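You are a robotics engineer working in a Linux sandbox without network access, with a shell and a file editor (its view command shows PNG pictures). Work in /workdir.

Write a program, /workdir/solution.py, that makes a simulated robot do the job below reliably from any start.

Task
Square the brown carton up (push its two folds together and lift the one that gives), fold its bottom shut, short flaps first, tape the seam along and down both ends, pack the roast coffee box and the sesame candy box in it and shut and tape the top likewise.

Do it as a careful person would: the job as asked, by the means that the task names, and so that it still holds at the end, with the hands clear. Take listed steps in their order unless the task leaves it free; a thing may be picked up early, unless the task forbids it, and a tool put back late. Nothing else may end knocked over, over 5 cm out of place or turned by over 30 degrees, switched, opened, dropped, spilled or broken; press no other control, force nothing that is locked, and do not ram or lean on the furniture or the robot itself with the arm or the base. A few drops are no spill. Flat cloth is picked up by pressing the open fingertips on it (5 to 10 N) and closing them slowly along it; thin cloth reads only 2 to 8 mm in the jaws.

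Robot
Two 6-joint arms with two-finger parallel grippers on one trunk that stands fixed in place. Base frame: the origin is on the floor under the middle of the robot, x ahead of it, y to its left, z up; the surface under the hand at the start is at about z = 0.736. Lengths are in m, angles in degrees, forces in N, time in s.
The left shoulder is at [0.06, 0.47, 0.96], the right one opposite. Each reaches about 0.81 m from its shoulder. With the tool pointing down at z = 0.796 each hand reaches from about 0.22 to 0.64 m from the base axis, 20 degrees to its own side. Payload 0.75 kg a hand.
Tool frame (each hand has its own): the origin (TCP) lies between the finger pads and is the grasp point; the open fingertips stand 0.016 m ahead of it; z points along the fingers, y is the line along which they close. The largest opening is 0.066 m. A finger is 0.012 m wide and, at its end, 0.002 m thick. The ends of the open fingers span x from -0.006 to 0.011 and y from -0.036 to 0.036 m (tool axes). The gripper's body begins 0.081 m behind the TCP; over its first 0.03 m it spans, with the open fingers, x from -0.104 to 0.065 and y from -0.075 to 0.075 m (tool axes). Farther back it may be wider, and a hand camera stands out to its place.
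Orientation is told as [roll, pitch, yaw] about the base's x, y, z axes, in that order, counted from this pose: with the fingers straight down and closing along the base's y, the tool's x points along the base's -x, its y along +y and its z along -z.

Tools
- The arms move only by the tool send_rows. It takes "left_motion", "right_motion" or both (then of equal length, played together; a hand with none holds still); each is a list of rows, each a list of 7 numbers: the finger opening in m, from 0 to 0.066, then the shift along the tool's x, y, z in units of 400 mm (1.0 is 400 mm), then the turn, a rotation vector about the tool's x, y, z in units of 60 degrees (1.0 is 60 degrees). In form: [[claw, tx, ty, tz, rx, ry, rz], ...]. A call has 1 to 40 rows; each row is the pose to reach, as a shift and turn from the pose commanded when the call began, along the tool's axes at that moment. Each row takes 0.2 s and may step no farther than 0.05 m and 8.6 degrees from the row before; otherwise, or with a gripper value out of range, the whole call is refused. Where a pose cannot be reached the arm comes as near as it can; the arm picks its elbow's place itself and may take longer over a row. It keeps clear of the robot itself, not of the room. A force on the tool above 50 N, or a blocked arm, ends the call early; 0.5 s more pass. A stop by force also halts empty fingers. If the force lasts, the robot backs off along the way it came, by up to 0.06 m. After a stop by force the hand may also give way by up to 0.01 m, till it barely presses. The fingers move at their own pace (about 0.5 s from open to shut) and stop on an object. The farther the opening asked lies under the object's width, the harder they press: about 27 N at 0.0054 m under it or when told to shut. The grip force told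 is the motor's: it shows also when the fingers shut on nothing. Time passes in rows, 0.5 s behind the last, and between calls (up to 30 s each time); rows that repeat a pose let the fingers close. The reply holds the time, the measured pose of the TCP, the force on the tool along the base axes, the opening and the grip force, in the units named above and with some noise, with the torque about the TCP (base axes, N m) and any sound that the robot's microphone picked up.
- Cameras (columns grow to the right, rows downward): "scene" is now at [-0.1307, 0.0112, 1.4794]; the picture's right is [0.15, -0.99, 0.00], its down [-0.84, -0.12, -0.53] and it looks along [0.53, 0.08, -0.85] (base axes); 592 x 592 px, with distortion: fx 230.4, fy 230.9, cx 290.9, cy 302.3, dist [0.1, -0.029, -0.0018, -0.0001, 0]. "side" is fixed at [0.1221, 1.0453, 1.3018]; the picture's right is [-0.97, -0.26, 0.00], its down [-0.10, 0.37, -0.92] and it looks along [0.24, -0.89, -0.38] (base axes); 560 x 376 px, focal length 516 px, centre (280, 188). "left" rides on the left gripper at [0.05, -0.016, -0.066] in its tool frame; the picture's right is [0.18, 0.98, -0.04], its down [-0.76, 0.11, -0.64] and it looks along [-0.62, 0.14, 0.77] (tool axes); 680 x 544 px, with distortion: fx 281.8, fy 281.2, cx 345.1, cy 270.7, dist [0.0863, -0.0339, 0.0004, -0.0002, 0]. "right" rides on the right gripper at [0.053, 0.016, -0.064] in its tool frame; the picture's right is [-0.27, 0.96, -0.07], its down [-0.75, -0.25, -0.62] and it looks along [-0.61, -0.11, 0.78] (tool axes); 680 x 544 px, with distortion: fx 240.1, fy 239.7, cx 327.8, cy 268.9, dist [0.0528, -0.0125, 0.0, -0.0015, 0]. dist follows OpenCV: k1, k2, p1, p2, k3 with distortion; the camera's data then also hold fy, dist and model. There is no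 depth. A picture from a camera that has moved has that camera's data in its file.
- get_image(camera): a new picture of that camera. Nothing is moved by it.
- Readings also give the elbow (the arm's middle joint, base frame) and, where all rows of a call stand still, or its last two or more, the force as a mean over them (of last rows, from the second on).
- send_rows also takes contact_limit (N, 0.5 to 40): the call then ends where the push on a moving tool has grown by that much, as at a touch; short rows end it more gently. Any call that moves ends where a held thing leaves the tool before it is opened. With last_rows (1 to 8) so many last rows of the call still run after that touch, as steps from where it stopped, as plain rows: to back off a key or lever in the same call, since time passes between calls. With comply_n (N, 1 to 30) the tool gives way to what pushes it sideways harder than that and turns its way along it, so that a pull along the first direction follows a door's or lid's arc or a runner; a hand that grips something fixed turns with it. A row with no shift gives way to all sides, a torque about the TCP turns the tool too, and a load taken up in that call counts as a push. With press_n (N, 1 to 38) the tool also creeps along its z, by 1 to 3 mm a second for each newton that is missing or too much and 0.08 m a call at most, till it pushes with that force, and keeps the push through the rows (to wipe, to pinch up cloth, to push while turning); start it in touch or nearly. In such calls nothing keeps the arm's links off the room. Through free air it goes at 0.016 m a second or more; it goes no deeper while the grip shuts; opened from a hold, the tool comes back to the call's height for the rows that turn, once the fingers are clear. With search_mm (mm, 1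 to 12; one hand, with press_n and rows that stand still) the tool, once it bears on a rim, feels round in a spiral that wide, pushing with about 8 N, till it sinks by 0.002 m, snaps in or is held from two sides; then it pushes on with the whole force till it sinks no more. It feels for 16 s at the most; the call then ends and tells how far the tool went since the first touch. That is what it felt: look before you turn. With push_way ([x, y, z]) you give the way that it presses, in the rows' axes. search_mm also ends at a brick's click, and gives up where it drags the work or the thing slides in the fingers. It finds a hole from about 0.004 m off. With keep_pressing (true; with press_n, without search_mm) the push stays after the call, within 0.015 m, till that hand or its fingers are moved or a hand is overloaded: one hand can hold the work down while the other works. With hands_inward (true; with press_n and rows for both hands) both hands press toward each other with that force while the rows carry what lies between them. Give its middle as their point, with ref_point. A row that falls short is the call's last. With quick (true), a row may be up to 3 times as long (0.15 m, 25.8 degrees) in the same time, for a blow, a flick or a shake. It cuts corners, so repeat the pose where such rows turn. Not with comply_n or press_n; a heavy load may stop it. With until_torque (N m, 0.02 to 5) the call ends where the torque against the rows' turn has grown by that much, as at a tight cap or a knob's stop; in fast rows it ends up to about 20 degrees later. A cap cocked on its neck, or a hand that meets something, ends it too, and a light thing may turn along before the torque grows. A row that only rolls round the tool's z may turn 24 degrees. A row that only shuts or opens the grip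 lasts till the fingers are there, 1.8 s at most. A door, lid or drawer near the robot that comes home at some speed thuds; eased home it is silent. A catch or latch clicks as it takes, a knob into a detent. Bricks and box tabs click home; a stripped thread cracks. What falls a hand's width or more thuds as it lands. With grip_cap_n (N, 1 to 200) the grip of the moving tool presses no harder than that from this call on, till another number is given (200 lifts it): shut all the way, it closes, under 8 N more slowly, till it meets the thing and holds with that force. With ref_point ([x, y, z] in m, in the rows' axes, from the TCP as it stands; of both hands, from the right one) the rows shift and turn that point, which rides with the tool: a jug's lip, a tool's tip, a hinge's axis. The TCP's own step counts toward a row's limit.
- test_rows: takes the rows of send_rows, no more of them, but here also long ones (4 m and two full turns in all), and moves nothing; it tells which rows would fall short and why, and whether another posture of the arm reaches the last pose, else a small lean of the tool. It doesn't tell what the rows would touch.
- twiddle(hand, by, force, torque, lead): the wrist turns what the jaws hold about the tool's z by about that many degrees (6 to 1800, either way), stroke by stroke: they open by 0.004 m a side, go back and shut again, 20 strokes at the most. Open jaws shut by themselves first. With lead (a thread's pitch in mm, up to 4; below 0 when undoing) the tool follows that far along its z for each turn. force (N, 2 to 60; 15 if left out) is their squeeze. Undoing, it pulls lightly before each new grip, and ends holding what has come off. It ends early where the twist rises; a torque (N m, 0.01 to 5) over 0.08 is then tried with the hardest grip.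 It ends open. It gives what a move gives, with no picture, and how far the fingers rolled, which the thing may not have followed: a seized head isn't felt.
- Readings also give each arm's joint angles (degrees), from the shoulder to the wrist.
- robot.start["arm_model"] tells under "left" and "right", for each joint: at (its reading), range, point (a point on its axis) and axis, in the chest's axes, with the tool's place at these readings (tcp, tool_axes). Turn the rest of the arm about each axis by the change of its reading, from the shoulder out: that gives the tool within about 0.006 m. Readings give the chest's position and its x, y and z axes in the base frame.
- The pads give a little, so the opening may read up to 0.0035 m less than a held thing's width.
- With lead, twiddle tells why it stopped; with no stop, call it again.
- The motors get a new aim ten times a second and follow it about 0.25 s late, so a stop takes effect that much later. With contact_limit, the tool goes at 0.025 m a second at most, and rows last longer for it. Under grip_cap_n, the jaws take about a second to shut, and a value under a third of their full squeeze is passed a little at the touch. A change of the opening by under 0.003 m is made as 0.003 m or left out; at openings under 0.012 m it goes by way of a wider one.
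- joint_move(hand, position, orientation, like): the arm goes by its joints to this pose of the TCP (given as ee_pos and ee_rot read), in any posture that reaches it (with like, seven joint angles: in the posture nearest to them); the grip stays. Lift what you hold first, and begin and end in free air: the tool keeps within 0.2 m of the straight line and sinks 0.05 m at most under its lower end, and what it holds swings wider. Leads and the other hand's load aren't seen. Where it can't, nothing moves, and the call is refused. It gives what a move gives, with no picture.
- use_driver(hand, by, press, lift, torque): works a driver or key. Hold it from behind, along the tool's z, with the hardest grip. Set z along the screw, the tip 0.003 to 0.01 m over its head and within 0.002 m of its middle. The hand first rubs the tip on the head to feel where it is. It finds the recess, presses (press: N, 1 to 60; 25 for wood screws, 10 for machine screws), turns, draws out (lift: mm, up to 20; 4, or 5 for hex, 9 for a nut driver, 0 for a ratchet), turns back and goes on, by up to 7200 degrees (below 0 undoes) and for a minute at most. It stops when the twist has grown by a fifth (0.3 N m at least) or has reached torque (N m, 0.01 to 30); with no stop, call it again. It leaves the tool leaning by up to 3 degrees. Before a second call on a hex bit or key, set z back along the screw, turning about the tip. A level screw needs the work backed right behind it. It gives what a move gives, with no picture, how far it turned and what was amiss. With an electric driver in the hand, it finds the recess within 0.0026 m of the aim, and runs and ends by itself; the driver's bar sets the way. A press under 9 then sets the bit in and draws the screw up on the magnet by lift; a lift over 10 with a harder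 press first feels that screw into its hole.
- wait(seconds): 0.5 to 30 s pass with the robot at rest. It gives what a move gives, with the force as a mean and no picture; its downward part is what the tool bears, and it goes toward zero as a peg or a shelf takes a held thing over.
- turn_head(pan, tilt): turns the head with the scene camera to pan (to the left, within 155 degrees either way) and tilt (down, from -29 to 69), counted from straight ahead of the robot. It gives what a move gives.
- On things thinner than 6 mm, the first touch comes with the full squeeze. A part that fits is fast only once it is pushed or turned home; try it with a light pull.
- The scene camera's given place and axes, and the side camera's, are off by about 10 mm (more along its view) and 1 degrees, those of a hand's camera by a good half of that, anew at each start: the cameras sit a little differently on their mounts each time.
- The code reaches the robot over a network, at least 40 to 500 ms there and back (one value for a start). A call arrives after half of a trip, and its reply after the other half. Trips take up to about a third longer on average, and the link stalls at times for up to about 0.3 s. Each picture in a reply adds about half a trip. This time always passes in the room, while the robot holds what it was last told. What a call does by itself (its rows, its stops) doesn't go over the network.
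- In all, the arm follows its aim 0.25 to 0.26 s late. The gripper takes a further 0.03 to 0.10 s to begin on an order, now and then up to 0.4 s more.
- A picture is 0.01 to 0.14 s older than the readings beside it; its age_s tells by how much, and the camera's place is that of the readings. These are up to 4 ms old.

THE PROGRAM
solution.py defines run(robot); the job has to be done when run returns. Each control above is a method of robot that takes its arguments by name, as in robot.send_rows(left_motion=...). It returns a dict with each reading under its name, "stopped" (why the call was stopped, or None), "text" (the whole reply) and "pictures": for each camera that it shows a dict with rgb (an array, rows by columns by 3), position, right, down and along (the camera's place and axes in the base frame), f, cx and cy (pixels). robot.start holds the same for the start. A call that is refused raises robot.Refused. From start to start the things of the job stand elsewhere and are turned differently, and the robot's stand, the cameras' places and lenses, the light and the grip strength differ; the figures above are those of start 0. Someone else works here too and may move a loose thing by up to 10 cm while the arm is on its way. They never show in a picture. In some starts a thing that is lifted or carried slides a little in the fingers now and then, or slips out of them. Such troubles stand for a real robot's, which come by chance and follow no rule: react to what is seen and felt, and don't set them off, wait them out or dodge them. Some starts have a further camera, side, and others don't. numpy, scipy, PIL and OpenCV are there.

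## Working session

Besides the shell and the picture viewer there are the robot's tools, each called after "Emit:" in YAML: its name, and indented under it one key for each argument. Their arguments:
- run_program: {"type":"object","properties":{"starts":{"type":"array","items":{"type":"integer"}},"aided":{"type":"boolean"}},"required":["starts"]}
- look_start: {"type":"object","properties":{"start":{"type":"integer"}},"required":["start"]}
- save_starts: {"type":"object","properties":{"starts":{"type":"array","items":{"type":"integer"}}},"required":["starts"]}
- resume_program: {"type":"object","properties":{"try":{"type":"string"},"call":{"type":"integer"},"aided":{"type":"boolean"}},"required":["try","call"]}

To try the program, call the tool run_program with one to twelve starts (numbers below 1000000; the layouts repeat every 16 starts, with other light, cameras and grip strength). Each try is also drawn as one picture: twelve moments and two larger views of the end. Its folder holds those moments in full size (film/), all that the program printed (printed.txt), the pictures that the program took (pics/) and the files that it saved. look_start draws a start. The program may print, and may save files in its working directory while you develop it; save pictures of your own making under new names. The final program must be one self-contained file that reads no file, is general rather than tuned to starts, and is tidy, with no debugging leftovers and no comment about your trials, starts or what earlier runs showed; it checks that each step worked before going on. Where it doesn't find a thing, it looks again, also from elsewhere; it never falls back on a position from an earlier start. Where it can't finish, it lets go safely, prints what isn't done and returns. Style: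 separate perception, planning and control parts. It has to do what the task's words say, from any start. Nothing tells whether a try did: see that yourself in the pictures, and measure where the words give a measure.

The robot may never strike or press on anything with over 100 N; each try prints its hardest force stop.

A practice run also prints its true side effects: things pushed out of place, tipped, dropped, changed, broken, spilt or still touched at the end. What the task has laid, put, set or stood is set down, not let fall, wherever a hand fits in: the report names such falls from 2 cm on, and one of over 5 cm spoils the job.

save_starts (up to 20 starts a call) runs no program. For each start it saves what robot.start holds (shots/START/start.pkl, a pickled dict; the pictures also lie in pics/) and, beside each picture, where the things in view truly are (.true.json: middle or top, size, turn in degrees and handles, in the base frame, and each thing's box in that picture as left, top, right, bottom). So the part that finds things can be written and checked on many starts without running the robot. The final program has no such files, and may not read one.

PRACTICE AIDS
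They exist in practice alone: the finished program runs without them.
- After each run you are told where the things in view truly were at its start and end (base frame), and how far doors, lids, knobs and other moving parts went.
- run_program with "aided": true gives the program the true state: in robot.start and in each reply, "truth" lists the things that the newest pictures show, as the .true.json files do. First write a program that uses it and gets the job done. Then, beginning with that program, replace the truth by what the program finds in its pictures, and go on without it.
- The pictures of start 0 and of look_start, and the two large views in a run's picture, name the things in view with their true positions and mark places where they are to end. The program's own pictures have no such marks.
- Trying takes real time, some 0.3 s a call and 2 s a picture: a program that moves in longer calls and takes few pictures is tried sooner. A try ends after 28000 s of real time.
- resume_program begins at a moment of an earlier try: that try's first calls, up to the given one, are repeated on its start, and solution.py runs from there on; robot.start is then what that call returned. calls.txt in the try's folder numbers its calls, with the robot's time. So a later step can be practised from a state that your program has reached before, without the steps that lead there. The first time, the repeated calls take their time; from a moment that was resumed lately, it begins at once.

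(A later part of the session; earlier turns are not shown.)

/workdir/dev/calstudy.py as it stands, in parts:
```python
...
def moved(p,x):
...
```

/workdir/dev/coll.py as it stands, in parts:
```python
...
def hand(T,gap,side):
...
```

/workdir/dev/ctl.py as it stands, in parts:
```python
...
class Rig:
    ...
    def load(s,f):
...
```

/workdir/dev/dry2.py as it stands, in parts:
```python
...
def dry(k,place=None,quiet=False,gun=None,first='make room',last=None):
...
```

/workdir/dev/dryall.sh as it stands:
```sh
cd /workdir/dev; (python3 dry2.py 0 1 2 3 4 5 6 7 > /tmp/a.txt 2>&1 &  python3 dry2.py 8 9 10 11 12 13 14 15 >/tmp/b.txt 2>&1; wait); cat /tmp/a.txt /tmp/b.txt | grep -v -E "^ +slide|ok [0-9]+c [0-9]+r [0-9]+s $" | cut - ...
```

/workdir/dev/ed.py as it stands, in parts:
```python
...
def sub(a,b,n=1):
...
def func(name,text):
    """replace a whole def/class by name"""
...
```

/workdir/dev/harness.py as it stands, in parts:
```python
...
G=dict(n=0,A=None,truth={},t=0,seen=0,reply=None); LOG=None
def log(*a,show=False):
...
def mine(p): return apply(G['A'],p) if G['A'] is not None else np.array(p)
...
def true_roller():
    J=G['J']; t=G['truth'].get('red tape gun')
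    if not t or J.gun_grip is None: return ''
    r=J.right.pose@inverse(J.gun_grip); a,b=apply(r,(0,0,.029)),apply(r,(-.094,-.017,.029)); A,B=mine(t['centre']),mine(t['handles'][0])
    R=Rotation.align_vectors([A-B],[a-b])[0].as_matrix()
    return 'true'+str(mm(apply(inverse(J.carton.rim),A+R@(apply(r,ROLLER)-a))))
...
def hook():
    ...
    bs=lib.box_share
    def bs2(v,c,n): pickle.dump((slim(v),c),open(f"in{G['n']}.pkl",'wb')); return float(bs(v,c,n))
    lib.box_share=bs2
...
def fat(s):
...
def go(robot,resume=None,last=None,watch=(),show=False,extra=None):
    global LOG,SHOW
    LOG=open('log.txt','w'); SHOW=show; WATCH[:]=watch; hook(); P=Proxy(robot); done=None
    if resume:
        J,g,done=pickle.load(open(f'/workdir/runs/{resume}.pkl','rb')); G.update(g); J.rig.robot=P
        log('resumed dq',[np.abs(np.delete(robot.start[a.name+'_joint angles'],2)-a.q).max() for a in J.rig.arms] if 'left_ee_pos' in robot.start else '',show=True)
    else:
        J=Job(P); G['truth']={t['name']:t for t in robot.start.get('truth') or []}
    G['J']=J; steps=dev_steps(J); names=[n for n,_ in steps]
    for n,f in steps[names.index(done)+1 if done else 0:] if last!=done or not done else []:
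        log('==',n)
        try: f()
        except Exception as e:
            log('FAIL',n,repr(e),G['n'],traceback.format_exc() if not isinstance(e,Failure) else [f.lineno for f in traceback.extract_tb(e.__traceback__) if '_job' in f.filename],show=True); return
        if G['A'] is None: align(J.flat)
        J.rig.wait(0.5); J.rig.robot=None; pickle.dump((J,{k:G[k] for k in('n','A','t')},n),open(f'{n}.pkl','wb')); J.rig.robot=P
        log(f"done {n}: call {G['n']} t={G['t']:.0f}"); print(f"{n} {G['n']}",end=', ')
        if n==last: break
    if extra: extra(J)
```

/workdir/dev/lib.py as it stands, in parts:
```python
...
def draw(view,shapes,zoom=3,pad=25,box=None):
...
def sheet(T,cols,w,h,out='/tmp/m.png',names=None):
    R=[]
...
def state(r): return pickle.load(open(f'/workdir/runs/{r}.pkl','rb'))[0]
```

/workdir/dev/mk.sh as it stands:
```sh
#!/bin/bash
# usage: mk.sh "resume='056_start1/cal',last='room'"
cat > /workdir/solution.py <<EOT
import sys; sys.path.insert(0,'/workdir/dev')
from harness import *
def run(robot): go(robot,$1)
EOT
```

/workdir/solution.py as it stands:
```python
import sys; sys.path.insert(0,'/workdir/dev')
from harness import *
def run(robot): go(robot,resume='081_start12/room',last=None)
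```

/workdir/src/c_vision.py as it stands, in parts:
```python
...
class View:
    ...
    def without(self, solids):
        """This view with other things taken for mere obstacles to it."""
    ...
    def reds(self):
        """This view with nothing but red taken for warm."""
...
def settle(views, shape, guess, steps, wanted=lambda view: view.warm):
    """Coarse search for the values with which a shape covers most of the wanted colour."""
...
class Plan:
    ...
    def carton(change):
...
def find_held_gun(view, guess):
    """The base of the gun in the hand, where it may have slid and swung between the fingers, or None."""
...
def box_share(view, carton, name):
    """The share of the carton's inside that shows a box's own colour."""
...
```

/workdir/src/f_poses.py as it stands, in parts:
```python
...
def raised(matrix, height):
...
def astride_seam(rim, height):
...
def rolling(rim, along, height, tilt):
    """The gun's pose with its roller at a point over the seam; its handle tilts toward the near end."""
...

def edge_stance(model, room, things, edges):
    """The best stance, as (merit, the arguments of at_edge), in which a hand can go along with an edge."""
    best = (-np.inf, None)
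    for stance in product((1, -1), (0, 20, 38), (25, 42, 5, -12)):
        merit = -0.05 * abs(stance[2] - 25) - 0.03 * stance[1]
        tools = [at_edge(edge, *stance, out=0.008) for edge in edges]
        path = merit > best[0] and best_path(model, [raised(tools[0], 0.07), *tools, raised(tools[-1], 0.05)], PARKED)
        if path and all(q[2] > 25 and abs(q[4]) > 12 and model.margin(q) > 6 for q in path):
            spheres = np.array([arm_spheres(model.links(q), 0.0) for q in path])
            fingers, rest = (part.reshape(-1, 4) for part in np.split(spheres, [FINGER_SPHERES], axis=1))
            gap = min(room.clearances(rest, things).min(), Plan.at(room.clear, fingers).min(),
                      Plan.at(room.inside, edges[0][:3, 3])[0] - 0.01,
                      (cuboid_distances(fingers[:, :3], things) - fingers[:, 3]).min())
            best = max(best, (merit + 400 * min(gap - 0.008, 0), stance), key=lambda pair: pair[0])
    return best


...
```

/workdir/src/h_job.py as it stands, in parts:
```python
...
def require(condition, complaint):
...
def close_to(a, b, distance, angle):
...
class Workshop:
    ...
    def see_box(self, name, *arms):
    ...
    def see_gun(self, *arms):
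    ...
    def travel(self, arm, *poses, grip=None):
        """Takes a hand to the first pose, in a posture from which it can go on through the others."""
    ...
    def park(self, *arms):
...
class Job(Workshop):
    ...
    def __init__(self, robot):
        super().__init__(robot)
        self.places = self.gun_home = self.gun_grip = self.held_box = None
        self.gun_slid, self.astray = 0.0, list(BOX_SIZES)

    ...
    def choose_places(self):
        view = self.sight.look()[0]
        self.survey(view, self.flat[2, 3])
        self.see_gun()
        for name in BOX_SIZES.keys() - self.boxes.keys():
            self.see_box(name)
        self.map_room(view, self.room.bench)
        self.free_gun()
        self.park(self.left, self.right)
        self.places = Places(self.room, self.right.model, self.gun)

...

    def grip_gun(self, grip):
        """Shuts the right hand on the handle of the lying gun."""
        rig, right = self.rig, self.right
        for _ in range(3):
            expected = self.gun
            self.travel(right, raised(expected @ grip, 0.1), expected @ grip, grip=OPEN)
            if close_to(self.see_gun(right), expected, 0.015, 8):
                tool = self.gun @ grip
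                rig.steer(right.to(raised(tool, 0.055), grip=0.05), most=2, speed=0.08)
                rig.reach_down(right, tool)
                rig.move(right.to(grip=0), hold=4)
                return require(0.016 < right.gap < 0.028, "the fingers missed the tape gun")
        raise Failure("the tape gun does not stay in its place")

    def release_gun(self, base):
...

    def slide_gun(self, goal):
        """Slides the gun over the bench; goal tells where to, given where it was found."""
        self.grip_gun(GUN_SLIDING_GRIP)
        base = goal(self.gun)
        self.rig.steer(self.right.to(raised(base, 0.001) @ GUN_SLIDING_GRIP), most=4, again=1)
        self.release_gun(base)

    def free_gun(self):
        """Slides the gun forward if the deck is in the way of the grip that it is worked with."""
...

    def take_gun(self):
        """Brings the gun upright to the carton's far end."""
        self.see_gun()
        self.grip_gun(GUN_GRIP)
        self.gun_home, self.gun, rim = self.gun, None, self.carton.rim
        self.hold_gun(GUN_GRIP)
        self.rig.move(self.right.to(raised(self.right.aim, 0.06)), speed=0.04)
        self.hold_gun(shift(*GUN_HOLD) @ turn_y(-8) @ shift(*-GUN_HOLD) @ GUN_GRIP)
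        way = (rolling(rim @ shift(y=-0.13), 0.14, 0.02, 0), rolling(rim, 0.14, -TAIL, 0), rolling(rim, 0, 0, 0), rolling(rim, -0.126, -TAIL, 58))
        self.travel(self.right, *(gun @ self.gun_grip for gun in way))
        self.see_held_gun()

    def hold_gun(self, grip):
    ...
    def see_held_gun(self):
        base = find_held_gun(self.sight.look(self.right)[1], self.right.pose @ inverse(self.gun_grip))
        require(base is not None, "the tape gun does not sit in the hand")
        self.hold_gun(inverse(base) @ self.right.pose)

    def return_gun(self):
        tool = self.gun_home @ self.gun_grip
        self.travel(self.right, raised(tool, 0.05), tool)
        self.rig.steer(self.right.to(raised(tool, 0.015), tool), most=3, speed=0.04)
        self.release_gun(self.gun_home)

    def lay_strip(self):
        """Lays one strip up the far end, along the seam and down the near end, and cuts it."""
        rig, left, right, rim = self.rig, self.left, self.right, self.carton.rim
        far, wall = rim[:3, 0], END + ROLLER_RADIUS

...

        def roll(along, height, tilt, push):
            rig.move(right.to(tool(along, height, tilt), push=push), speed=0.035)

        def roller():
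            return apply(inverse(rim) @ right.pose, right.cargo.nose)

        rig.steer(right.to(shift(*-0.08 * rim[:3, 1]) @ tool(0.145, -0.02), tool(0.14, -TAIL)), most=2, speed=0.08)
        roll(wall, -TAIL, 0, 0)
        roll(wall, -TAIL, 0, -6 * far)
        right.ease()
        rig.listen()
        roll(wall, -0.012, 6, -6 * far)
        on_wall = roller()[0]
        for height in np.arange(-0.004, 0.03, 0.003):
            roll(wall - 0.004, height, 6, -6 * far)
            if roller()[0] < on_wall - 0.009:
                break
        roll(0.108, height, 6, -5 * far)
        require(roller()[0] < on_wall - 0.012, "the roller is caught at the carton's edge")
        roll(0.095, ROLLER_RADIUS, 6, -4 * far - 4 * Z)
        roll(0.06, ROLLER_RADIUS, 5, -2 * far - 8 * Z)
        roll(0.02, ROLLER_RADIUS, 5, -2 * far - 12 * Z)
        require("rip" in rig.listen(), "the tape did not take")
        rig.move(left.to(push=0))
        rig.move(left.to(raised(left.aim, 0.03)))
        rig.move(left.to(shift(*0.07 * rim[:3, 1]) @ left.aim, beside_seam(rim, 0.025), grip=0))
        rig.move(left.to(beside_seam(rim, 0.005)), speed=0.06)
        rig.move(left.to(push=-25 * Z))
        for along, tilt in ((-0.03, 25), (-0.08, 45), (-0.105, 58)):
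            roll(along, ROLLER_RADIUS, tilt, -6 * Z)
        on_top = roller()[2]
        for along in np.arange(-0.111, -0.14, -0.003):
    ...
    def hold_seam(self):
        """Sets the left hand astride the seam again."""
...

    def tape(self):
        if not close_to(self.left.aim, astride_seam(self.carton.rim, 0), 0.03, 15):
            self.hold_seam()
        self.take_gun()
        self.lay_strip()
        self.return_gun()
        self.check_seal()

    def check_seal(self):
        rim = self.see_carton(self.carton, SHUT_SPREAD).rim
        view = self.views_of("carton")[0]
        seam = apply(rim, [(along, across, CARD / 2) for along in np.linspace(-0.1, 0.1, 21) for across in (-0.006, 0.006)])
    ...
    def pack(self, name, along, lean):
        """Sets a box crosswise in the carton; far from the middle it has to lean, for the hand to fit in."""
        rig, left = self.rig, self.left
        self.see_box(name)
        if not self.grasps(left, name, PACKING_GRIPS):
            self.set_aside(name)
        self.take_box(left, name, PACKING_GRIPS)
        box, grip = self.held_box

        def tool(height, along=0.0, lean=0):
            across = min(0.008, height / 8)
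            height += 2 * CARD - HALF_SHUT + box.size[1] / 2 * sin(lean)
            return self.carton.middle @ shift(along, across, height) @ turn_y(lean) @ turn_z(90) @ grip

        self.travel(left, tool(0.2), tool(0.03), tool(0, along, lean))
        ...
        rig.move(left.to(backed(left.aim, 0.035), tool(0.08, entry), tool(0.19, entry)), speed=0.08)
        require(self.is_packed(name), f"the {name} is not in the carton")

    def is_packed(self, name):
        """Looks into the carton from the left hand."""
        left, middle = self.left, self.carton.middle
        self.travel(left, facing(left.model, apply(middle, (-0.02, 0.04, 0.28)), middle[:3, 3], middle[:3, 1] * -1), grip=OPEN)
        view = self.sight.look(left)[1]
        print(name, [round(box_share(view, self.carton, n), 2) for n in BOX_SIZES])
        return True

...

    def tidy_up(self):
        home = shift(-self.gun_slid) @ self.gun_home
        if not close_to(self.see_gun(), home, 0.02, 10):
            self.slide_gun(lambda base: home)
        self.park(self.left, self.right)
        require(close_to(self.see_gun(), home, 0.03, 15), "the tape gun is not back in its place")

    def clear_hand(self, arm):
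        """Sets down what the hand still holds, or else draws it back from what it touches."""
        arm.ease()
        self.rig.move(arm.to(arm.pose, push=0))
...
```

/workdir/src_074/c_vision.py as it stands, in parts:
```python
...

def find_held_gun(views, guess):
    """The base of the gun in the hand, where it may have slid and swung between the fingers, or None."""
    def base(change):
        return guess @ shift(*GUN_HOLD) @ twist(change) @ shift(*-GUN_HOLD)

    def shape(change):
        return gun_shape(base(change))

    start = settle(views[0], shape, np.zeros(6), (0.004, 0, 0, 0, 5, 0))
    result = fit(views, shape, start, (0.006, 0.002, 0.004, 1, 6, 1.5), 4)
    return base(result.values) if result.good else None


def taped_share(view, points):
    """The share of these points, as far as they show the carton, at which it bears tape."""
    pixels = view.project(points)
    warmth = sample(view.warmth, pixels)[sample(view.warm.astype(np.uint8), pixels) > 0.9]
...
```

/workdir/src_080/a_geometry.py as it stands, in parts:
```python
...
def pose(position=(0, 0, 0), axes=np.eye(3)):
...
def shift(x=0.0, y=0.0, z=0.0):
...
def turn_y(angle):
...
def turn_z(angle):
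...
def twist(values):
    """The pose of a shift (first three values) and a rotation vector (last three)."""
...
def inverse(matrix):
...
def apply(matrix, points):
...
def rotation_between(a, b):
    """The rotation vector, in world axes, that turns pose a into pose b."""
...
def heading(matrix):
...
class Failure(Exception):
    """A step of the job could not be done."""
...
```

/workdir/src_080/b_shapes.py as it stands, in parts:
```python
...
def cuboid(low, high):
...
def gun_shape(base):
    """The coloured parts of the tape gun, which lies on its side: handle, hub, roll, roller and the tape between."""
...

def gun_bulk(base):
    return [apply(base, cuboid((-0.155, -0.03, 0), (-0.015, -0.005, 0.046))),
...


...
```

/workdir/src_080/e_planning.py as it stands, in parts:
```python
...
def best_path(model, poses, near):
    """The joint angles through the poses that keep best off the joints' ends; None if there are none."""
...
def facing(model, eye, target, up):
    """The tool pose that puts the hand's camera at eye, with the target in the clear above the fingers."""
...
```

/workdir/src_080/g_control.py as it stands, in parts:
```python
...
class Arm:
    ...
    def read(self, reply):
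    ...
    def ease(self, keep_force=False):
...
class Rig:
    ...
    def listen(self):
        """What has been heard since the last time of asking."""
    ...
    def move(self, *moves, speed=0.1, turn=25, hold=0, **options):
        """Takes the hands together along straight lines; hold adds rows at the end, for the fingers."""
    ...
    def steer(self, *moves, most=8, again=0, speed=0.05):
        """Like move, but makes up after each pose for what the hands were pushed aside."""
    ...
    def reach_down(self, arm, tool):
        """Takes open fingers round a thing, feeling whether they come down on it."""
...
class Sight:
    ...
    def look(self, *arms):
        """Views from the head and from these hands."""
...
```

```bash
cd /workdir/dev && cat > regun2.py <<'EOF'
from harness import *
import glob
NOM=shift(*GUN_HOLD) @ turn_y(-8) @ shift(*-GUN_HOLD) @ GUN_GRIP
D=[]
for f in sorted(glob.glob('/workdir/runs/*/v*_held_gun.pkl')):
    try: d=pickle.load(open(f,'rb'))
    except Exception as e: continue
    t=d['truth'].get('red tape gun')
    if not t or len(d['views'])<2 or 'tools' not in d: continue
    G['A']=d['A']; g=d['tools'][1]@inverse(NOM)
    a,b=apply(g,(0,0,.029)),apply(g,(-.094,-.017,.029)); A,B=mine(t['centre']),mine(t['handles'][0])
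    R=Rotation.align_vectors([A-B],[a-b])[0].as_matrix(); T=pose(A-R@a,R)@g
    D.append((f[14:-13],[fat(s) for s in d['views']],g,T,d))
def report(name,method,verbose=False):
    E=[]
    for f,V,g,T,d in D:
        LAST.clear(); r=method(V,g,d)
        if r is None: print(f,'none',[round(x.support,2) for x in LAST]); continue
        e=apply(inverse(T)@r,ROLLER)-ROLLER; E.append(np.r_[e*1e3,rotation_between(T,r)[1:]])
        if verbose: print(f,E[-1].round(1),[round(x.support,2) for x in LAST])
    E=np.array(E); print(name,'mean',E.mean(0).round(1),'sd',E.std(0).round(1),'max',np.abs(E-E.mean(0)).max(0).round(1))
EOF
python3 - <<'EOF'
import sys; sys.path.insert(0,'/workdir/dev')
from regun2 import *
report('nominal',lambda V,g,d:g,True)
report('current',lambda V,g,d:find_held_gun(V[1],g),True)
EOF
```

```text
064_start1/v375 [-1.3 -1.2  0.6 -0.1 -0. ] []
066_start1/v283 [-1.4 -2.   1.   0.2 -0.1] []
067_start1/v283 [-1.6 -2.1 -1.3  0.1  0. ] []
068_start1/v283 [-1.6 -2.1 -1.3  0.1  0. ] []
069_start1/v283 [-0.7 -1.4  0.7  0.2 -0.1] []
069_start1/v555 [-1.6 -0.1 -2.  -0.4  0.1] []
071_start0/v285 [ -1.5  -3.3 -20.8  -1.1   1. ] []
075_start4/v310 [-0.5  1.6 -3.1 -0.2  0. ] []
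076_start2/v321 [  1.6  -0.2 -22.7  -3.1   1.3] []
076_start2/v555 [  2.1   0.1 -25.1  -3.8   1.4] []
076_start5/v372 [  4.3   4.  -19.3  -4.3   1.3] []
076_start7/v308 [ -1.5  -3.3 -25.8  -2.8   1.4] []
076_start7/v552 [  0.8   0.2 -20.6  -2.9   1.1] []
076_start8/v305 [ -2.3  -2.2 -23.7  -2.5   1.4] []
076_start8/v539 [  1.2   1.7 -22.   -3.3   1.3] []
081_start4/v335 [-0.   2.6 -6.5 -0.8  0.2] []
081_start8/v339 [ -0.    1.2 -22.4  -3.7   1.3] []
081_start8/v583 [  0.2   0.4 -22.7  -3.6   1.3] []
082_start12/v324 [  2.7   0.6 -22.9  -2.3   1.1] []
082_start12/v361 [  0.7   0.6 -23.5  -2.3   1.2] []
082_start12/v608 [  1.1  -1.2 -22.4  -1.8   1.1] []
nominal mean [  0.   -0.3 -14.6  -1.8   0.8] sd [ 1.7  1.9 10.4  1.5  0.6] max [ 4.3  4.3 15.5  2.4  0.9]
064_start1/v375 [ 2.8 -3.3 -1.5  1.   0.4] [0.7]
066_start1/v283 [ 2.6 -3.   1.3  1.3  0.5] [0.7]
067_start1/v283 [ 2.7 -3.3 -3.8  0.7  0.1] [0.71]
068_start1/v283 [ 2.6 -3.6 -3.1  0.9  0.2] [0.71]
069_start1/v283 [ 3.5 -2.8 -0.7  1.1  0.2] [0.68]
069_start1/v555 [ 2.5 -2.8 -1.2  1.1  0.8] [0.74]
071_start0/v285 [ 0.6  0.5 -3.2  1.   0.2] [0.61]
075_start4/v310 [ 2.1  2.  -1.4  0.8 -0.2] [0.84]
076_start2/v321 [ 3.   0.3 -0.6  2.4 -0.6] [0.61]
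076_start2/v555 [ 2.6  1.4 -5.5  1.1 -1.3] [0.71]
076_start5/v372 [ 1.1  1.2 -2.7 -0.2  0.8] [0.81]
076_start7/v308 [ 0.8 -1.2 -3.3  0.5  1. ] [0.82]
076_start7/v552 [ 1.3  0.6 -2.6  0.1  0.9] [0.75]
076_start8/v305 [ 1.4 -1.7  6.3  3.2  0.6] [0.79]
076_start8/v539 [ 0.7 -2.5  7.4  3.4  1. ] [0.79]
081_start4/v335 [ 3.5  2.9 -3.4  0.3  0. ] [0.83]
081_start8/v339 [1.8 0.3 4.7 2.6 0.5] [0.78]
081_start8/v583 [ 1.7 -0.7  3.7  2.5  0.4] [0.84]
082_start12/v324 [-1.3 -7.8 17.4  8.2  1.7] [0.55]
082_start12/v361 [ 1.3  1.7 -3.9  0.2  2. ] [0.75]
082_start12/v608 [ 0.4  0.5 -2.7  0.6  1.7] [0.78]
current mean [ 1.8 -1.   0.   1.6  0.5] sd [1.2 2.5 5.2 1.8 0.7] max [ 3.1  6.7 17.4  6.6  1.9]
```

```bash
cd /workdir/dev && python3 - <<'EOF'
import sys; sys.path.insert(0,'/workdir/dev')
from regun2 import *
def mk(views,parts,spread,reach,steps=(0.006, 0.002, 0.004, 0, 5, 2),settled=False,mid=4):
    def m(V,g,d):
        g=g@shift(*GUN_HOLD)@turn_y(-mid)@shift(*-GUN_HOLD)
        base=lambda c: g @ shift(*GUN_HOLD) @ twist(c) @ shift(*-GUN_HOLD)
        shape=lambda c: gun_shape(base(c))[:parts]
        vs=views(V,d)
        s=settle(vs,shape,np.zeros(6),steps) if steps else np.zeros(6)
        r=fit(vs,shape,s,spread,reach,settled)
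        return base(r.values) if r.good else None
    return m
S=(0.008, 0.003, 0.005, 1.5, 6, 2); T=(0.004,0.001,0.002,0.7,5,0.7)
report('hand tight',mk(lambda V,d:[V[1].reds()],2,T,16,(0.004,0,0,0,4,0)))
report('hand tight nosettle',mk(lambda V,d:[V[1].reds()],2,T,24,None))
report('scene reds',mk(lambda V,d:[V[0].reds()],2,T,4,None))
report('scene all',mk(lambda V,d:[V[0].without(d['things'])],9,T,4,None))
report('both reds',mk(lambda V,d:[V[0].reds(),V[1].reds()],2,S,4,None))
report('both reds tight',mk(lambda V,d:[V[0].reds(),V[1].reds()],2,T,4,None),True)
EOF
```

```text
hand tight mean [ 1.7 -0.5 -1.7  0.9  0.5] sd [1.  1.9 3.  0.9 0.6] max [1.8 3.4 8.  2.4 1.4]
hand tight nosettle mean [ 1.7 -0.4 -1.8  0.7  0.6] sd [1.  2.  2.5 0.8 0.6] max [1.8 3.3 8.2 2.5 1.3]
066_start1/v283 none [0.45]
067_start1/v283 none [0.46]
068_start1/v283 none [0.46]
069_start1/v283 none [0.46]
071_start0/v285 none [0.49]
075_start4/v310 none [0.5]
076_start5/v372 none [0.5]
076_start7/v552 none [0.49]
076_start8/v539 none [0.48]
081_start4/v335 none [0.47]
082_start12/v324 none [0.5]
scene reds mean [ 3.6  0.5 -4.5 -0.4  1.4] sd [1.6 1.3 4.3 0.8 0.7] max [ 3.6  2.4 11.1  1.7  1.3]
064_start1/v375 none [0.39]
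066_start1/v283 none [0.43]
067_start1/v283 none [0.44]
068_start1/v283 none [0.45]
069_start1/v283 none [0.44]
075_start4/v310 none [0.5]
076_start5/v372 none [0.41]
076_start8/v305 none [0.37]
081_start8/v339 none [0.44]
scene all mean [-0.6  1.  -1.6 -0.   1.8] sd [1.7 1.8 1.9 0.6 1. ] max [4.1 3.3 4.2 1.2 2.7]
076_start8/v305 none [0.44]
081_start8/v339 none [0.42]
081_start8/v583 none [0.45]
both reds mean [ 1.6  0.1 -4.5  0.1  0.2] sd [1.1 2.1 2.  0.6 1. ] max [2.2 4.4 4.7 1.7 1.9]
064_start1/v375 [ 2.7 -2.4 -4.7  0.3 -0.7] [0.72]
066_start1/v283 [ 2.7 -2.4 -3.7  0.4 -0.7] [0.68]
067_start1/v283 [ 2.6 -2.9 -5.9  0.3 -0.5] [0.69]
068_start1/v283 [ 2.6 -2.9 -5.8  0.3 -0.5] [0.7]
069_start1/v283 [ 3.4 -2.2 -3.4  0.5 -0.5] [0.7]
069_start1/v555 [ 2.7 -1.1 -6.4 -0.1 -0.6] [0.72]
071_start0/v285 [-1.2 -0.3 -4.8  0.1  0.6] [0.52]
075_start4/v310 [ 1.9  2.2 -2.9  0.4 -0.8] [0.71]
076_start2/v321 [ 0.6 -0.6 -3.5  0.2  0.4] [0.66]
076_start2/v555 [ 0.5 -0.  -5.4 -0.2  0.4] [0.68]
076_start5/v372 [ 1.1  1.7 -3.9 -0.6  0.7] [0.68]
076_start7/v308 [ 1.  -1.4 -1.8  0.9  1.4] [0.7]
076_start7/v552 [ 1.3  0.3 -1.7  0.3  1. ] [0.71]
076_start8/v305 [ 0.8  1.9 -4.7 -0.6  0.1] [0.6]
076_start8/v539 [ 0.3  2.2 -5.1 -0.8  0.4] [0.62]
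081_start4/v335 [ 3.3  3.1 -5.2 -0.1 -0.7] [0.69]
081_start8/v339 [ 0.6  3.1 -5.4 -1.2  0.4] [0.58]
081_start8/v583 [ 1.   2.  -5.9 -0.9 -0.1] [0.61]
082_start12/v324 [ 0.3  1.4 -1.2  0.7  1.6] [0.6]
082_start12/v361 [ 1.2  2.1 -4.6 -0.   1.9] [0.64]
082_start12/v608 [ 0.4  0.7 -3.1  0.5  1.8] [0.67]
both reds tight mean [ 1.4  0.2 -4.2  0.   0.3] sd [1.2 2.  1.4 0.5 0.9] max [2.6 3.1 3.1 1.2 1.6]
```

```bash
cd /workdir; grep -E "heard|roll:|lay_strip" runs/082_start12/log.txt | sed -E 's/\[[a-z_:0-9<]+\]//; s/ r \[[^]]*\]//; s/ +/ /g; s/g2[0-9.]+//' | sed -n 14,62p | cut -c1-100; for r in 081_start8 076_start2 081_start4; do echo $r; grep -E "heard|roll:" runs/$r/log.txt | sed -E 's/\[[a-z_:0-9<]+\]//; s/ r \[[^]]*\]//; s/ +/ /g; s/g2[0-9.]+//' | head -7| cut -c1-100; done
```

```text
 362 609s lag[ 1 -1 6] F[ 0 0 -1]  nose[141 -82 -26]
 363 611s lag[ 0 0 -4] F[-8 -5 -6]  nose[141 2 -39]
 364 612s lag[1 2 1] F[ 9 4 -3]  nose[125 -3 -44]
 heard 365 rip
 365 613s lag[ 4 -1 1] F[ 8 -1 -5]  nose[118 -1 -43]
 heard 366 rip
 366 615s lag[ 3 -4 4] F[13 1 -3]  nose[119 2 -15]
 367 616s lag[ 2 -4 -4] F[ 5 -2 -6]  nose[117 3 0]
 heard 368 rip
 368 617s lag[ 6 -8 -8] F[ 2 -2 -5]  nose[112 7 7]
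 369 618s lag[ 9 -12 -10] F[ 1 -4 -3]  nose[106 11 12]
 heard 370 rip
 370 619s lag[ 16 -15 -11] F[7 4 4]  nose[82 11 14]
 371 620s lag[ 12 -11 0] F[4 1 0]  nose[73 5 13]
 heard 372 rip
 372 622s lag[ 3 -3 0] F[6 3 6]  nose[54 2 13]
 heard 373 rip
 373 624s lag[ 2 -3 -1] F[5 3 8]  nose[16 2 14]
 374 626s l [339 -36 942] lag[ 1 3 -6] F[ 0 0 -2] g65.6
 375 627s l [339 -37 968] lag[ 1 3 -2] F[ 0 -1 -3] g65.6
 376 630s l [413 10 955] lag[-3 1 -1] F[-5 4 0] g0.0
 377 631s l [410 10 936] lag[ 0 1 -2] F[-1 2 7] g0.0
 378 634s l [410 10 936] lag[ 0 0 -2] F[ 2 -2 22] g0.0
 heard 379 rip, rip, rip
 379 638s lag[ 0 1 -1] F[3 3 2]  nose[-30 -1 13]
 heard 380 rip, rip
 380 642s lag[-3 0 -2] F[ 1 -6 1]  nose[-78 2 13]
 heard 381 rip, rip
 381 644s lag[-1 0 -2] F[ 1 -6 1]  nose[-104 0 13]
 382 646s lag[-1 -1 -7] F[1 2 7]  nose[-109 3 8]
 383 646s lag[-3 -1 -6] F[ 1 -6 3]  nose[-111 2 7]
 384 647s lag[-5 -1 -6] F[ 1 -5 4]  nose[-112 3 7]
 385 648s lag[-4 0 -5] F[ 3 -6 4]  nose[-115 3 7]
 386 649s lag[-5 0 -4] F[ 2 -6 2]  nose[-117 3 6]
 387 650s lag[ 4 -1 0] F[ 0 -6 -5]  nose[-132 1 -2]
 heard 388 rip
 388 651s lag[ 0 -2 3] F[-5 4 -1]  nose[-127 1 -25]
 heard 389 rip
 389 652s lag[ 0 -1 3] F[-6 3 0]  nose[-125 0 -33]
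 390 654s lag[0 0 1] F[-6 10 -5]  nose[-125 -1 -35]
 heard 391 snap
 391 656s lag[1 1 1] F[-6 8 -6]  nose[-126 -2 -36]
 392 659s lag[ 0 -1 -3] F[ 0 1 -8]  nose[-160 -37 42]
 393 661s l [413 9 940] lag[-3 2 -6] F[ 0 0 -2] g0.0
 394 663s l [ 398 79 1005] lag[-1 0 1] F[ 4 -3 -1] g0.0
 609 1023s lag[2 2 7] F[ 0 0 -2]  nose[141 -84 -26]
 610 1025s lag[-2 -2 -4] F[-7 -3 -4]  nose[142 4 -39]
 611 1026s lag[ 1 -1 0] F[ 9 4 -5]  nose[125 -1 -43]
 heard 612 rip
081_start8
 342 556s lag[1 0 3] F[ 8 3 -4]  nose[125 -2 -46]
 heard 343 rip
 343 557s lag[ 4 -1 1] F[12 0 -4]  nose[119 -1 -43]
 heard 344 rip
 344 558s lag[ 3 -3 5] F[ 6 -3 -8]  nose[119 0 -16]
 345 560s lag[ 1 -3 -3] F[ 5 -3 -5]  nose[118 4 -1]
 heard 346 rip
076_start2
 325 519s lag[0 2 0] F[ 8 5 -3]  nose[127 -2 -43]
 heard 326 rip
 326 520s lag[3 0 0] F[11 0 -4]  nose[121 0 -43]
 heard 327 rip
 327 521s lag[ 3 -2 4] F[13 2 -4]  nose[120 -1 -16]
 heard 328 rip
 328 522s lag[ 4 -5 -6] F[ 4 -2 -4]  nose[116 5 2]
081_start4
 338 582s lag[1 2 2] F[11 7 -1]  nose[126 -3 -45]
 heard 339 rip
 339 583s lag[ 6 -2 1] F[ 9 0 -4]  nose[117 -1 -44]
 heard 340 rip
 340 584s lag[ 4 -5 4] F[14 4 -1]  nose[117 2 -16]
 heard 341 rip
 341 586s lag[ 3 -5 -6] F[ 4 -2 -5]  nose[116 5 2]
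```

```bash
cd /workdir/dev && cp -r ../src ../src_082 && python3 - <<'EOF'
from ed import *
func('find_held_gun','''
def find_held_gun(views, guess):
    """The base of the gun in the hand, where it may have slid and swung between the fingers, or None."""
    def base(change):
        return guess @ about_hold(twist(change))

    def shape(change):
        return gun_shape(base(change))[:2]

    views = [view.reds() for view in views]
    result = fit(views, shape, np.zeros(6), (0.005, 0.001, 0.002, 0.7, 5, 0.7), 4)
    if not result.good:
        start = settle(views, shape, np.zeros(6), (0.008, 0, 0.004, 0, 6, 0))
        result = max(result, fit(views, shape, start, (0.008, 0.001, 0.004, 1, 6, 1), 4), key=lambda result: result.support)
    return base(result.values) if result.support > 0.4 else None
''')
sub('''def gun_bulk(base):''','''def about_hold(change):
    """A change of the gun's pose, made about the place where its handle is held."""
    return shift(*GUN_HOLD) @ change @ shift(*-GUN_HOLD)


def gun_bulk(base):''')
sub('''self.hold_gun(shift(*GUN_HOLD) @ turn_y(-8) @ shift(*-GUN_HOLD) @ GUN_GRIP)''','''self.hold_gun(about_hold(turn_y(-4)) @ GUN_GRIP)''')
sub('''find_held_gun(self.sight.look(self.right)[1], ''','''find_held_gun(self.sight.look(self.right), ''')
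sub('''def edge_stance(''','''def gun_places(model, base, grip, margin):
    """Poses close to that of the lying gun at which a grip keeps clear of the deck and of the joints' ends; the closest come first."""
    for turn in (0, 5, -5, 10, -10, 16, -16, 24, -24):
        place = base @ about_hold(turn_z(turn))
        lack = DECK_EDGE + 0.018 - apply(place, GUN_HOLD - 0.177 * X)[0]
        place = shift(lack + 0.015 if lack > 0 else 0) @ place
        path = best_path(model, [raised(place @ grip, 0.1), place @ grip], PARKED)
        if path and min(map(model.margin, path)) > margin:
            yield place


def edge_stance(''')
EOF
python3 - <<'EOF'
import sys; sys.path.insert(0,'/workdir/dev')
from regun2 import *
report('new',lambda V,g,d:find_held_gun(V,g@about_hold(turn_y(-4))))
J=state('082_start12/fold'); m=J.right.model
for yaw in range(-45,5,4):
    base=J.gun@about_hold(turn_z(yaw-heading(J.gun))); o=[]
    for a in (0,-8):
        g=about_hold(turn_y(a))@GUN_GRIP; p=best_path(m,[raised(base@g,.1),base@g],PARKED); o.append(p and (round(min(map(m.margin,p))),p[0].round(),p[-1].round()))
    print(yaw,*o)
EOF
```

```text
new mean [ 1.4  0.2 -4.2  0.   0.3] sd [1.2 2.  1.4 0.5 0.9] max [2.6 3.1 3.1 1.2 1.6]
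-45 (40, array([ -6.,   6., 137., -90.,  27., -61.]), array([  -6.,   27.,  137., -129.,   34.,  -18.])) (37, array([  -3.,    8.,  141., -111.,   35.,  -38.]), array([  -3.,   31.,  140., -135.,   46.,   -8.]))
-41 (38, array([ -7.,   5., 139., -95.,  24., -60.]), array([  -7.,   26.,  139., -137.,   33.,  -15.])) (33, array([  -5.,    7.,  143., -119.,   32.,  -35.]), array([  -5.,   30.,  141., -142.,   46.,   -6.]))
-37 (30, array([  -9.,    4.,  140., -102.,   21.,  -58.]), array([  -9.,   26.,  140., -145.,   33.,  -12.])) (25, array([  -7.,    6.,  144., -128.,   30.,  -31.]), array([  -7.,   30.,  142., -150.,   46.,   -4.]))
-33 (21, array([ -11.,    4.,  140., -110.,   17.,  -55.]), array([ -11.,   26.,  140., -154.,   32.,   -9.])) (18, array([  -9.,    6.,  145., -138.,   28.,  -26.]), array([  -9.,   30.,  143., -157.,   47.,   -3.]))
-29 (13, array([ -13.,    3.,  141., -122.,   14.,  -48.]), array([ -13.,   26.,  141., -162.,   32.,   -6.])) (10, array([ -12.,    5.,  145., -149.,   26.,  -19.]), array([ -12.,   30.,  144., -165.,   47.,   -1.]))
-25 (5, array([ -15.,    3.,  141., -139.,   12.,  -35.]), array([ -15.,   26.,  141., -170.,   32.,   -3.])) (3, array([ -14.,    5.,  146., -162.,   25.,  -12.]), array([ -14.,   30.,  144., -172.,   47.,   -0.]))
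-21 None None
-17 (2, array([-19.,   3., 142., 160.,  10.,  16.]), array([-19.,  26., 142., 173.,  32.,   3.])) (1, array([-20.,   5., 146., 170.,  24.,   6.]), array([-19.,  30., 144., 174.,  47.,   2.]))
-13 (10, array([-21.,   3., 141., 133.,  12.,  38.]), array([-21.,  26., 141., 165.,  32.,   6.])) (9, array([-22.,   5., 146., 157.,  25.,  14.]), array([-22.,  30., 144., 166.,  47.,   3.]))
-9 (19, array([-24.,   4., 141., 116.,  14.,  50.]), array([-23.,  26., 141., 156.,  32.,   8.])) (16, array([-25.,   5., 145., 144.,  26.,  22.]), array([-25.,  30., 144., 159.,  47.,   4.]))
-5 (27, array([-26.,   4., 140., 105.,  18.,  57.]), array([-25.,  26., 140., 148.,  33.,  11.])) (23, array([-27.,   6., 145., 132.,  28.,  28.]), array([-27.,  30., 143., 152.,  47.,   5.]))
-1 (35, array([-27.,   4., 140.,  97.,  21.,  61.]), array([-27.,  26., 140., 140.,  33.,  14.])) (31, array([-29.,   6., 144., 122.,  30.,  33.]), array([-29.,  30., 142., 144.,  46.,   7.]))
3 (38, array([-29.,   5., 139.,  90.,  24.,  63.]), array([-29.,  26., 139., 132.,  33.,  17.])) (35, array([-32.,   7., 143., 113.,  32.,  37.]), array([-31.,  30., 141., 137.,  46.,   9.]))
```

```bash
cd /workdir/dev && python3 - <<'EOF'
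from ed import *
func('grip_gun','''
    def grip_gun(self, grip):
        """Shuts the right hand on the handle of the lying gun, unless that turns out to have been moved."""
        rig, right, expected = self.rig, self.right, self.gun
        self.travel(right, raised(expected @ grip, 0.1), expected @ grip, grip=OPEN)
        if not close_to(self.see_gun(right), expected, 0.015, 8):
            return False
        tool = self.gun @ grip
        rig.steer(right.to(raised(tool, 0.055), grip=0.05), most=2, speed=0.08)
        rig.reach_down(right, tool)
        rig.move(right.to(grip=0), hold=4)
        require(0.016 < right.gap < 0.028, "the fingers missed the tape gun")
        return True
''')
func('slide_gun','''
    def slide_gun(self, goal):
        if self.grip_gun(GUN_SLIDING_GRIP):
            self.rig.steer(self.right.to(raised(goal, 0.001) @ GUN_SLIDING_GRIP), most=4, again=1)
            self.gun_way_back = inverse(goal) @ self.gun @ self.gun_way_back
            self.release_gun(goal)
''')
func('free_gun','''
    def lift_gun(self):
        """Picks the gun up; where it lies awkwardly for the grip that it is worked with, it is slid a little first."""
        self.see_gun()
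        for _ in range(5):
            place = next(gun_places(self.right.model, self.gun, GUN_GRIP, 7), None)
            require(place is not None, "the tape gun is out of reach")
            if not close_to(place, self.gun, 0.001, 1):
                self.slide_gun(next(gun_places(self.right.model, self.gun, GUN_GRIP, 15), place))
            elif self.grip_gun(GUN_GRIP):
                self.gun_home, self.gun = self.gun, None
                self.hold_gun(GUN_GRIP)
                self.rig.move(self.right.to(raised(self.right.aim, 0.06)), speed=0.04)
                return self.hold_gun(about_hold(turn_y(-4)) @ GUN_GRIP)
        raise Failure("the tape gun does not stay in its place")
''')
func('take_gun','''
    def bring_gun(self):
        """Brings the gun upright to the carton's far end."""
        rim = self.carton.rim
        way = (rolling(rim @ shift(y=-0.13), 0.14, 0.02, 0), rolling(rim, 0.14, -TAIL, 0),
               rolling(rim, 0, 0, 0), rolling(rim, -0.126, -TAIL, 58))
        self.travel(self.right, *(gun @ self.gun_grip for gun in way))
        self.see_held_gun()
''')
func('return_gun','''
    def return_gun(self):
        right, places = self.right, (self.gun_home @ about_hold(turn_z(turn)) for turn in (0, 5, -5, 10, -10))
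        tools = ([raised(place @ self.gun_grip, height) for height in (0.05, 0.015, 0)] for place in places)
        way = next((way for way in tools if best_path(right.model, way, PARKED)), None)
        require(way, "the tape gun's place is out of reach")
        self.travel(right, *way)
        self.rig.steer(right.to(*way[1:]), most=3, speed=0.04)
        self.release_gun(way[-1] @ inverse(self.gun_grip))
''')
func('tape','''
    def tape(self):
        if not close_to(self.left.aim, astride_seam(self.carton.rim, 0), 0.03, 15):
            self.hold_seam()
        if self.gun_grip is None:
            self.lift_gun()
        self.bring_gun()
        self.lay_strip()
        self.return_gun()
        self.check_seal()
''')
func('tidy_up','''
    def tidy_up(self):
        """Slides the gun back by as much as it had to be slid before, and takes the hands away."""
        for _ in range(3):
            if not close_to(self.gun_way_back, np.eye(4), 0.015, 8):
                self.slide_gun(self.see_gun() @ self.gun_way_back)
        home = self.gun @ self.gun_way_back
        self.park(self.left, self.right)
        require(close_to(self.see_gun(), home, 0.03, 15), "the tape gun is not back in its place")
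''')
sub('''        self.free_gun()
''','')
sub('''self.gun_slid, self.astray = 0.0, list(BOX_SIZES)''','''self.gun_way_back, self.astray = np.eye(4), list(BOX_SIZES)''')
sub('''        roll(wall, -TAIL, 0, 0)
        roll(wall, -TAIL, 0, -6 * far)
        right.ease()
        rig.listen()
        roll(wall, -0.012, 6, -6 * far)
        on_wall = roller()[0]
        for height in np.arange(-0.004, 0.03, 0.003):
            roll(wall - 0.004, height, 6, -6 * far)
''','''        rig.listen()
        roll(wall, -TAIL, 0, 0)
        for force in (6, 8, 10):
            roll(wall, -TAIL, 0, -force * far)
            if "rip" in rig.listen():
                break
        else:
            raise Failure("the tape does not take")
        right.ease()
        roll(wall, -0.012, 6, -force * far)
        on_wall = roller()[0]
        for height in np.arange(-0.004, 0.03, 0.003):
            roll(wall - 0.004, height, 6, -force * far)
''')
sub('''"the tape did not take")''','''"the tape does not unwind")''')
func('is_packed','''
    def is_packed(self, name):
        """Looks into the carton from the left hand."""
        left, middle = self.left, self.carton.middle
        self.travel(left, facing(left.model, apply(middle, (-0.02, 0.04, 0.28)), middle[:3, 3], -middle[:3, 1]), grip=OPEN)
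        return box_share(self.sight.look(left)[1], self.carton, name) > 0.008
''')
sub('''        rig, left = self.rig, self.left
        self.see_box(name)
''','''        rig, left = self.rig, self.left
        if name not in self.boxes and self.is_packed(name):
            return
        self.see_box(name)
''')
EOF
python3 - <<'EOF'
import sys; sys.path.insert(0,'/workdir/dev')
from harness import *
import glob
T=[];N=[]
for f in sorted(glob.glob('/workdir/runs/*/in[0-9]*.pkl')):
    s,c=pickle.load(open(f,'rb')); v=fat(s); print(f,[round(box_share(v,c,n),3) for n in BOX_SIZES])
    im=draw(v,[[apply(c.middle, cuboid((-0.1, -0.06, -0.02), (0.1, 0.06, 0)))]],1,60); T.append(im); N.append(f[14:])
sheet(T,3,400,320,names=N)
EOF
```

```text
/workdir/runs/082_start12/in476.pkl [np.float64(0.0), np.float64(0.043)]
/workdir/runs/082_start12/in505.pkl [np.float64(0.047), np.float64(0.048)]
```

View /tmp/m.png

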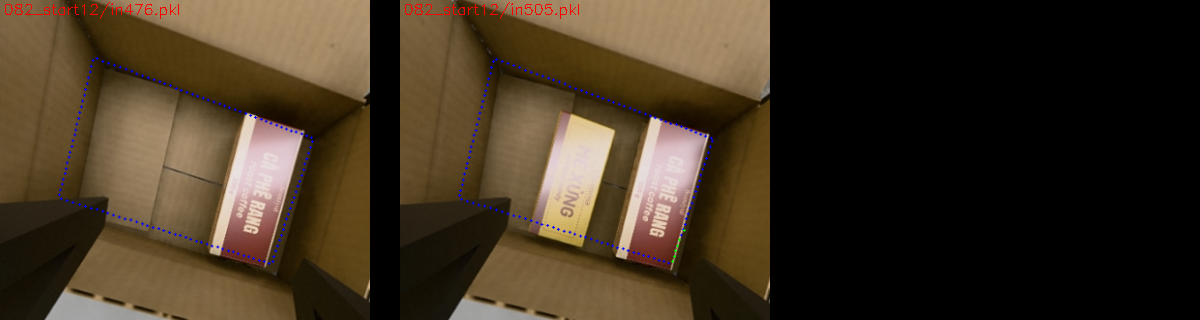

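```bash
cd /workdir/dev && python3 - <<'EOF'
s=open('harness.py').read()
s=s.replace("""open(f"in{G['n']}.pkl",'wb')); return float(bs(v,c,n))""","""open(f"in{G['n']}.pkl",'wb')); log('share',n,[round(float(bs(v,c,m)),3) for m in BOX_SIZES]); return float(bs(v,c,n))""")
s=s.replace("""print(f"{n} {G['n']}",end=', ')""","""pass""").replace("""    if extra: extra(J)""","""    print('reached',n if 'n' in locals() else '',G['n'],G['t'])
    if extra: extra(J)""")
open('harness.py','w').write(s)
EOF
bash dryall.sh
```

```text
15 0.385 0.04 ok 396c 2280r 8s room:deckl@210=-3
```

```bash
cd /workdir/dev && python3 - <<'EOF' 2>&1 | grep -v "^ *slide" | cut -c1-200
from dry2 import *
rng=np.random.default_rng(1)
for k,(x,y,a) in ((1,(.49,-.41,14)),(0,(.42,-.53,-29)),(5,(.41,-.43,-5)),(8,(.36,-.55,5)),(6,(.52,-.53,-2)),(7,(.48,-.6,-38)),(14,(.43,-.59,-2)),(15,(.51,-.43,60)),(4,(.46,-.45,-39))):
    for d in rng.uniform(0,120)+np.array([0,120,240]):
        print(round(d),end=' '); dry(k,gun=(x+.085*cos(d),y+.085*sin(d),a))
EOF
```

```text
61    slide [(1, 0, 25), (-1, 20, 25)] -100 0.2s
1 0.385 0.04 ok 418c 2401r 7s 
181    slide [(1, 0, 25), (-1, 20, 25)] -100 0.2s
1 0.385 0.055 ok 408c 2373r 7s 
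301    slide [(1, 0, 25), (-1, 20, 25)] -100 0.2s
1 0.385 0.04 ok 398c 2332r 8s 
114    slide [(-1, 20, 25), (1, 0, 5)] -100 0.2s
0 0.385 0.04 ok 416c 2261r 6s 
234    slide [(-1, 20, 25), (1, 0, 25)] -100 0.2s
0 0.385 0.04 ok 416c 2278r 6s 
354    slide [(-1, 20, 25), (1, 0, 25)] -100 0.2s
0 0.385 0.04 ok 396c 2218r 6s 
17    slide [(-1, 20, 25), (1, 0, 25)] -100 0.2s
5 0.385 0.04 ok 396c 2212r 7s 
137    slide [(-1, 20, 25), (1, 0, 5)] -100 0.2s
5 0.385 0.085 ok 416c 2293r 7s open:thingr@313=-10
257    slide [(-1, 20, 25), (1, 0, 25)] -100 0.2s
5 0.385 0.04 ok 418c 2352r 7s 
114    slide [(1, 0, 25), (1, 0, 5)] -100 1.5s
8 0.385 0.04 ok 419c 2442r 10s 
234    slide [(1, 0, 25), (-1, 20, 25)] -100 0.3s
8 0.385 0.04 ok 418c 2455r 8s 
354    slide [(1, 0, 25), (-1, 20, 25)] -100 0.3s
8 0.385 0.04 ok 399c 2381r 8s 
37    slide [(-1, 20, 25), (1, 0, 25)] -100 0.3s
6 0.385 0.04 ok 418c 2375r 9s 
157    slide [(-1, 20, 25), (1, 0, 5)] -100 0.4s
6 0.385 0.04 ok 418c 2376r 7s 
277    slide [(-1, 20, 25), (1, 0, 25)] -100 0.2s
6 0.385 0.04 ok 398c 2302r 7s 
51    slide [(1, 0, 25), (1, 0, -12)] -100 0.3s
7 0.385 0.04 ok 411c 2332r 6s 
171    slide [(1, 0, 25), (-1, 20, 25)] -100 0.3s
7 0.385 0.04 ok 411c 2418r 9s 
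291    slide [(1, 0, 25), (1, 0, 25)] -100 0.2s
7 0.385 0.04 ok 411c 2349r 6s 
99    slide [(1, 0, 25), (1, 0, 5)] -100 0.2s
14 0.385 0.04 ok 418c 2387r 6s 
219    slide [(1, 0, 25), (1, 0, 25)] -100 0.2s
14 0.385 0.04 ok 418c 2397r 6s 
339    slide [(1, 0, 25), (1, 0, 25)] -100 0.2s
14 0.385 0.04 ok 398c 2310r 6s 
49    slide [(1, 0, 25), (1, 0, 25)] -100 0.2s
15 0.385 0.04 ok 396c 2219r 7s room:deckl@210=-3
169    slide [(1, 0, 25), (1, 38, 25)] -100 0.4s
15 0.385 0.085 ok 397c 2264r 8s room:deckl@210=-3
289    slide [(1, 0, 25), (1, 0, 25)] -100 0.2s
15 0.385 0.04 ok 396c 2224r 8s room:deckl@210=-3
66    slide [(1, 0, 25), (1, 0, 42)] -100 3.3s
4 0.385 0.055 ok 411c 2335r 10s open:thingr@313=-7 open:thingr@314=-11 open:thingr@315=-10
186    slide [(-1, 38, 5), (1, 0, -12)] -100 1.1s
4 0.385 0.04 ok 431c 2383r 7s 
306    slide [(-1, 20, 25), (1, 0, 5)] -100 0.3s
4 0.385 0.04 ok 411c 2305r 6s 
```

```bash
cd /workdir && dev/mk.sh "last=None"
free -m
```

```text
               total        used        free      shared  buff/cache   available
Mem:            3984         332        3481          13         404        3651
Swap:              0           0           0
```

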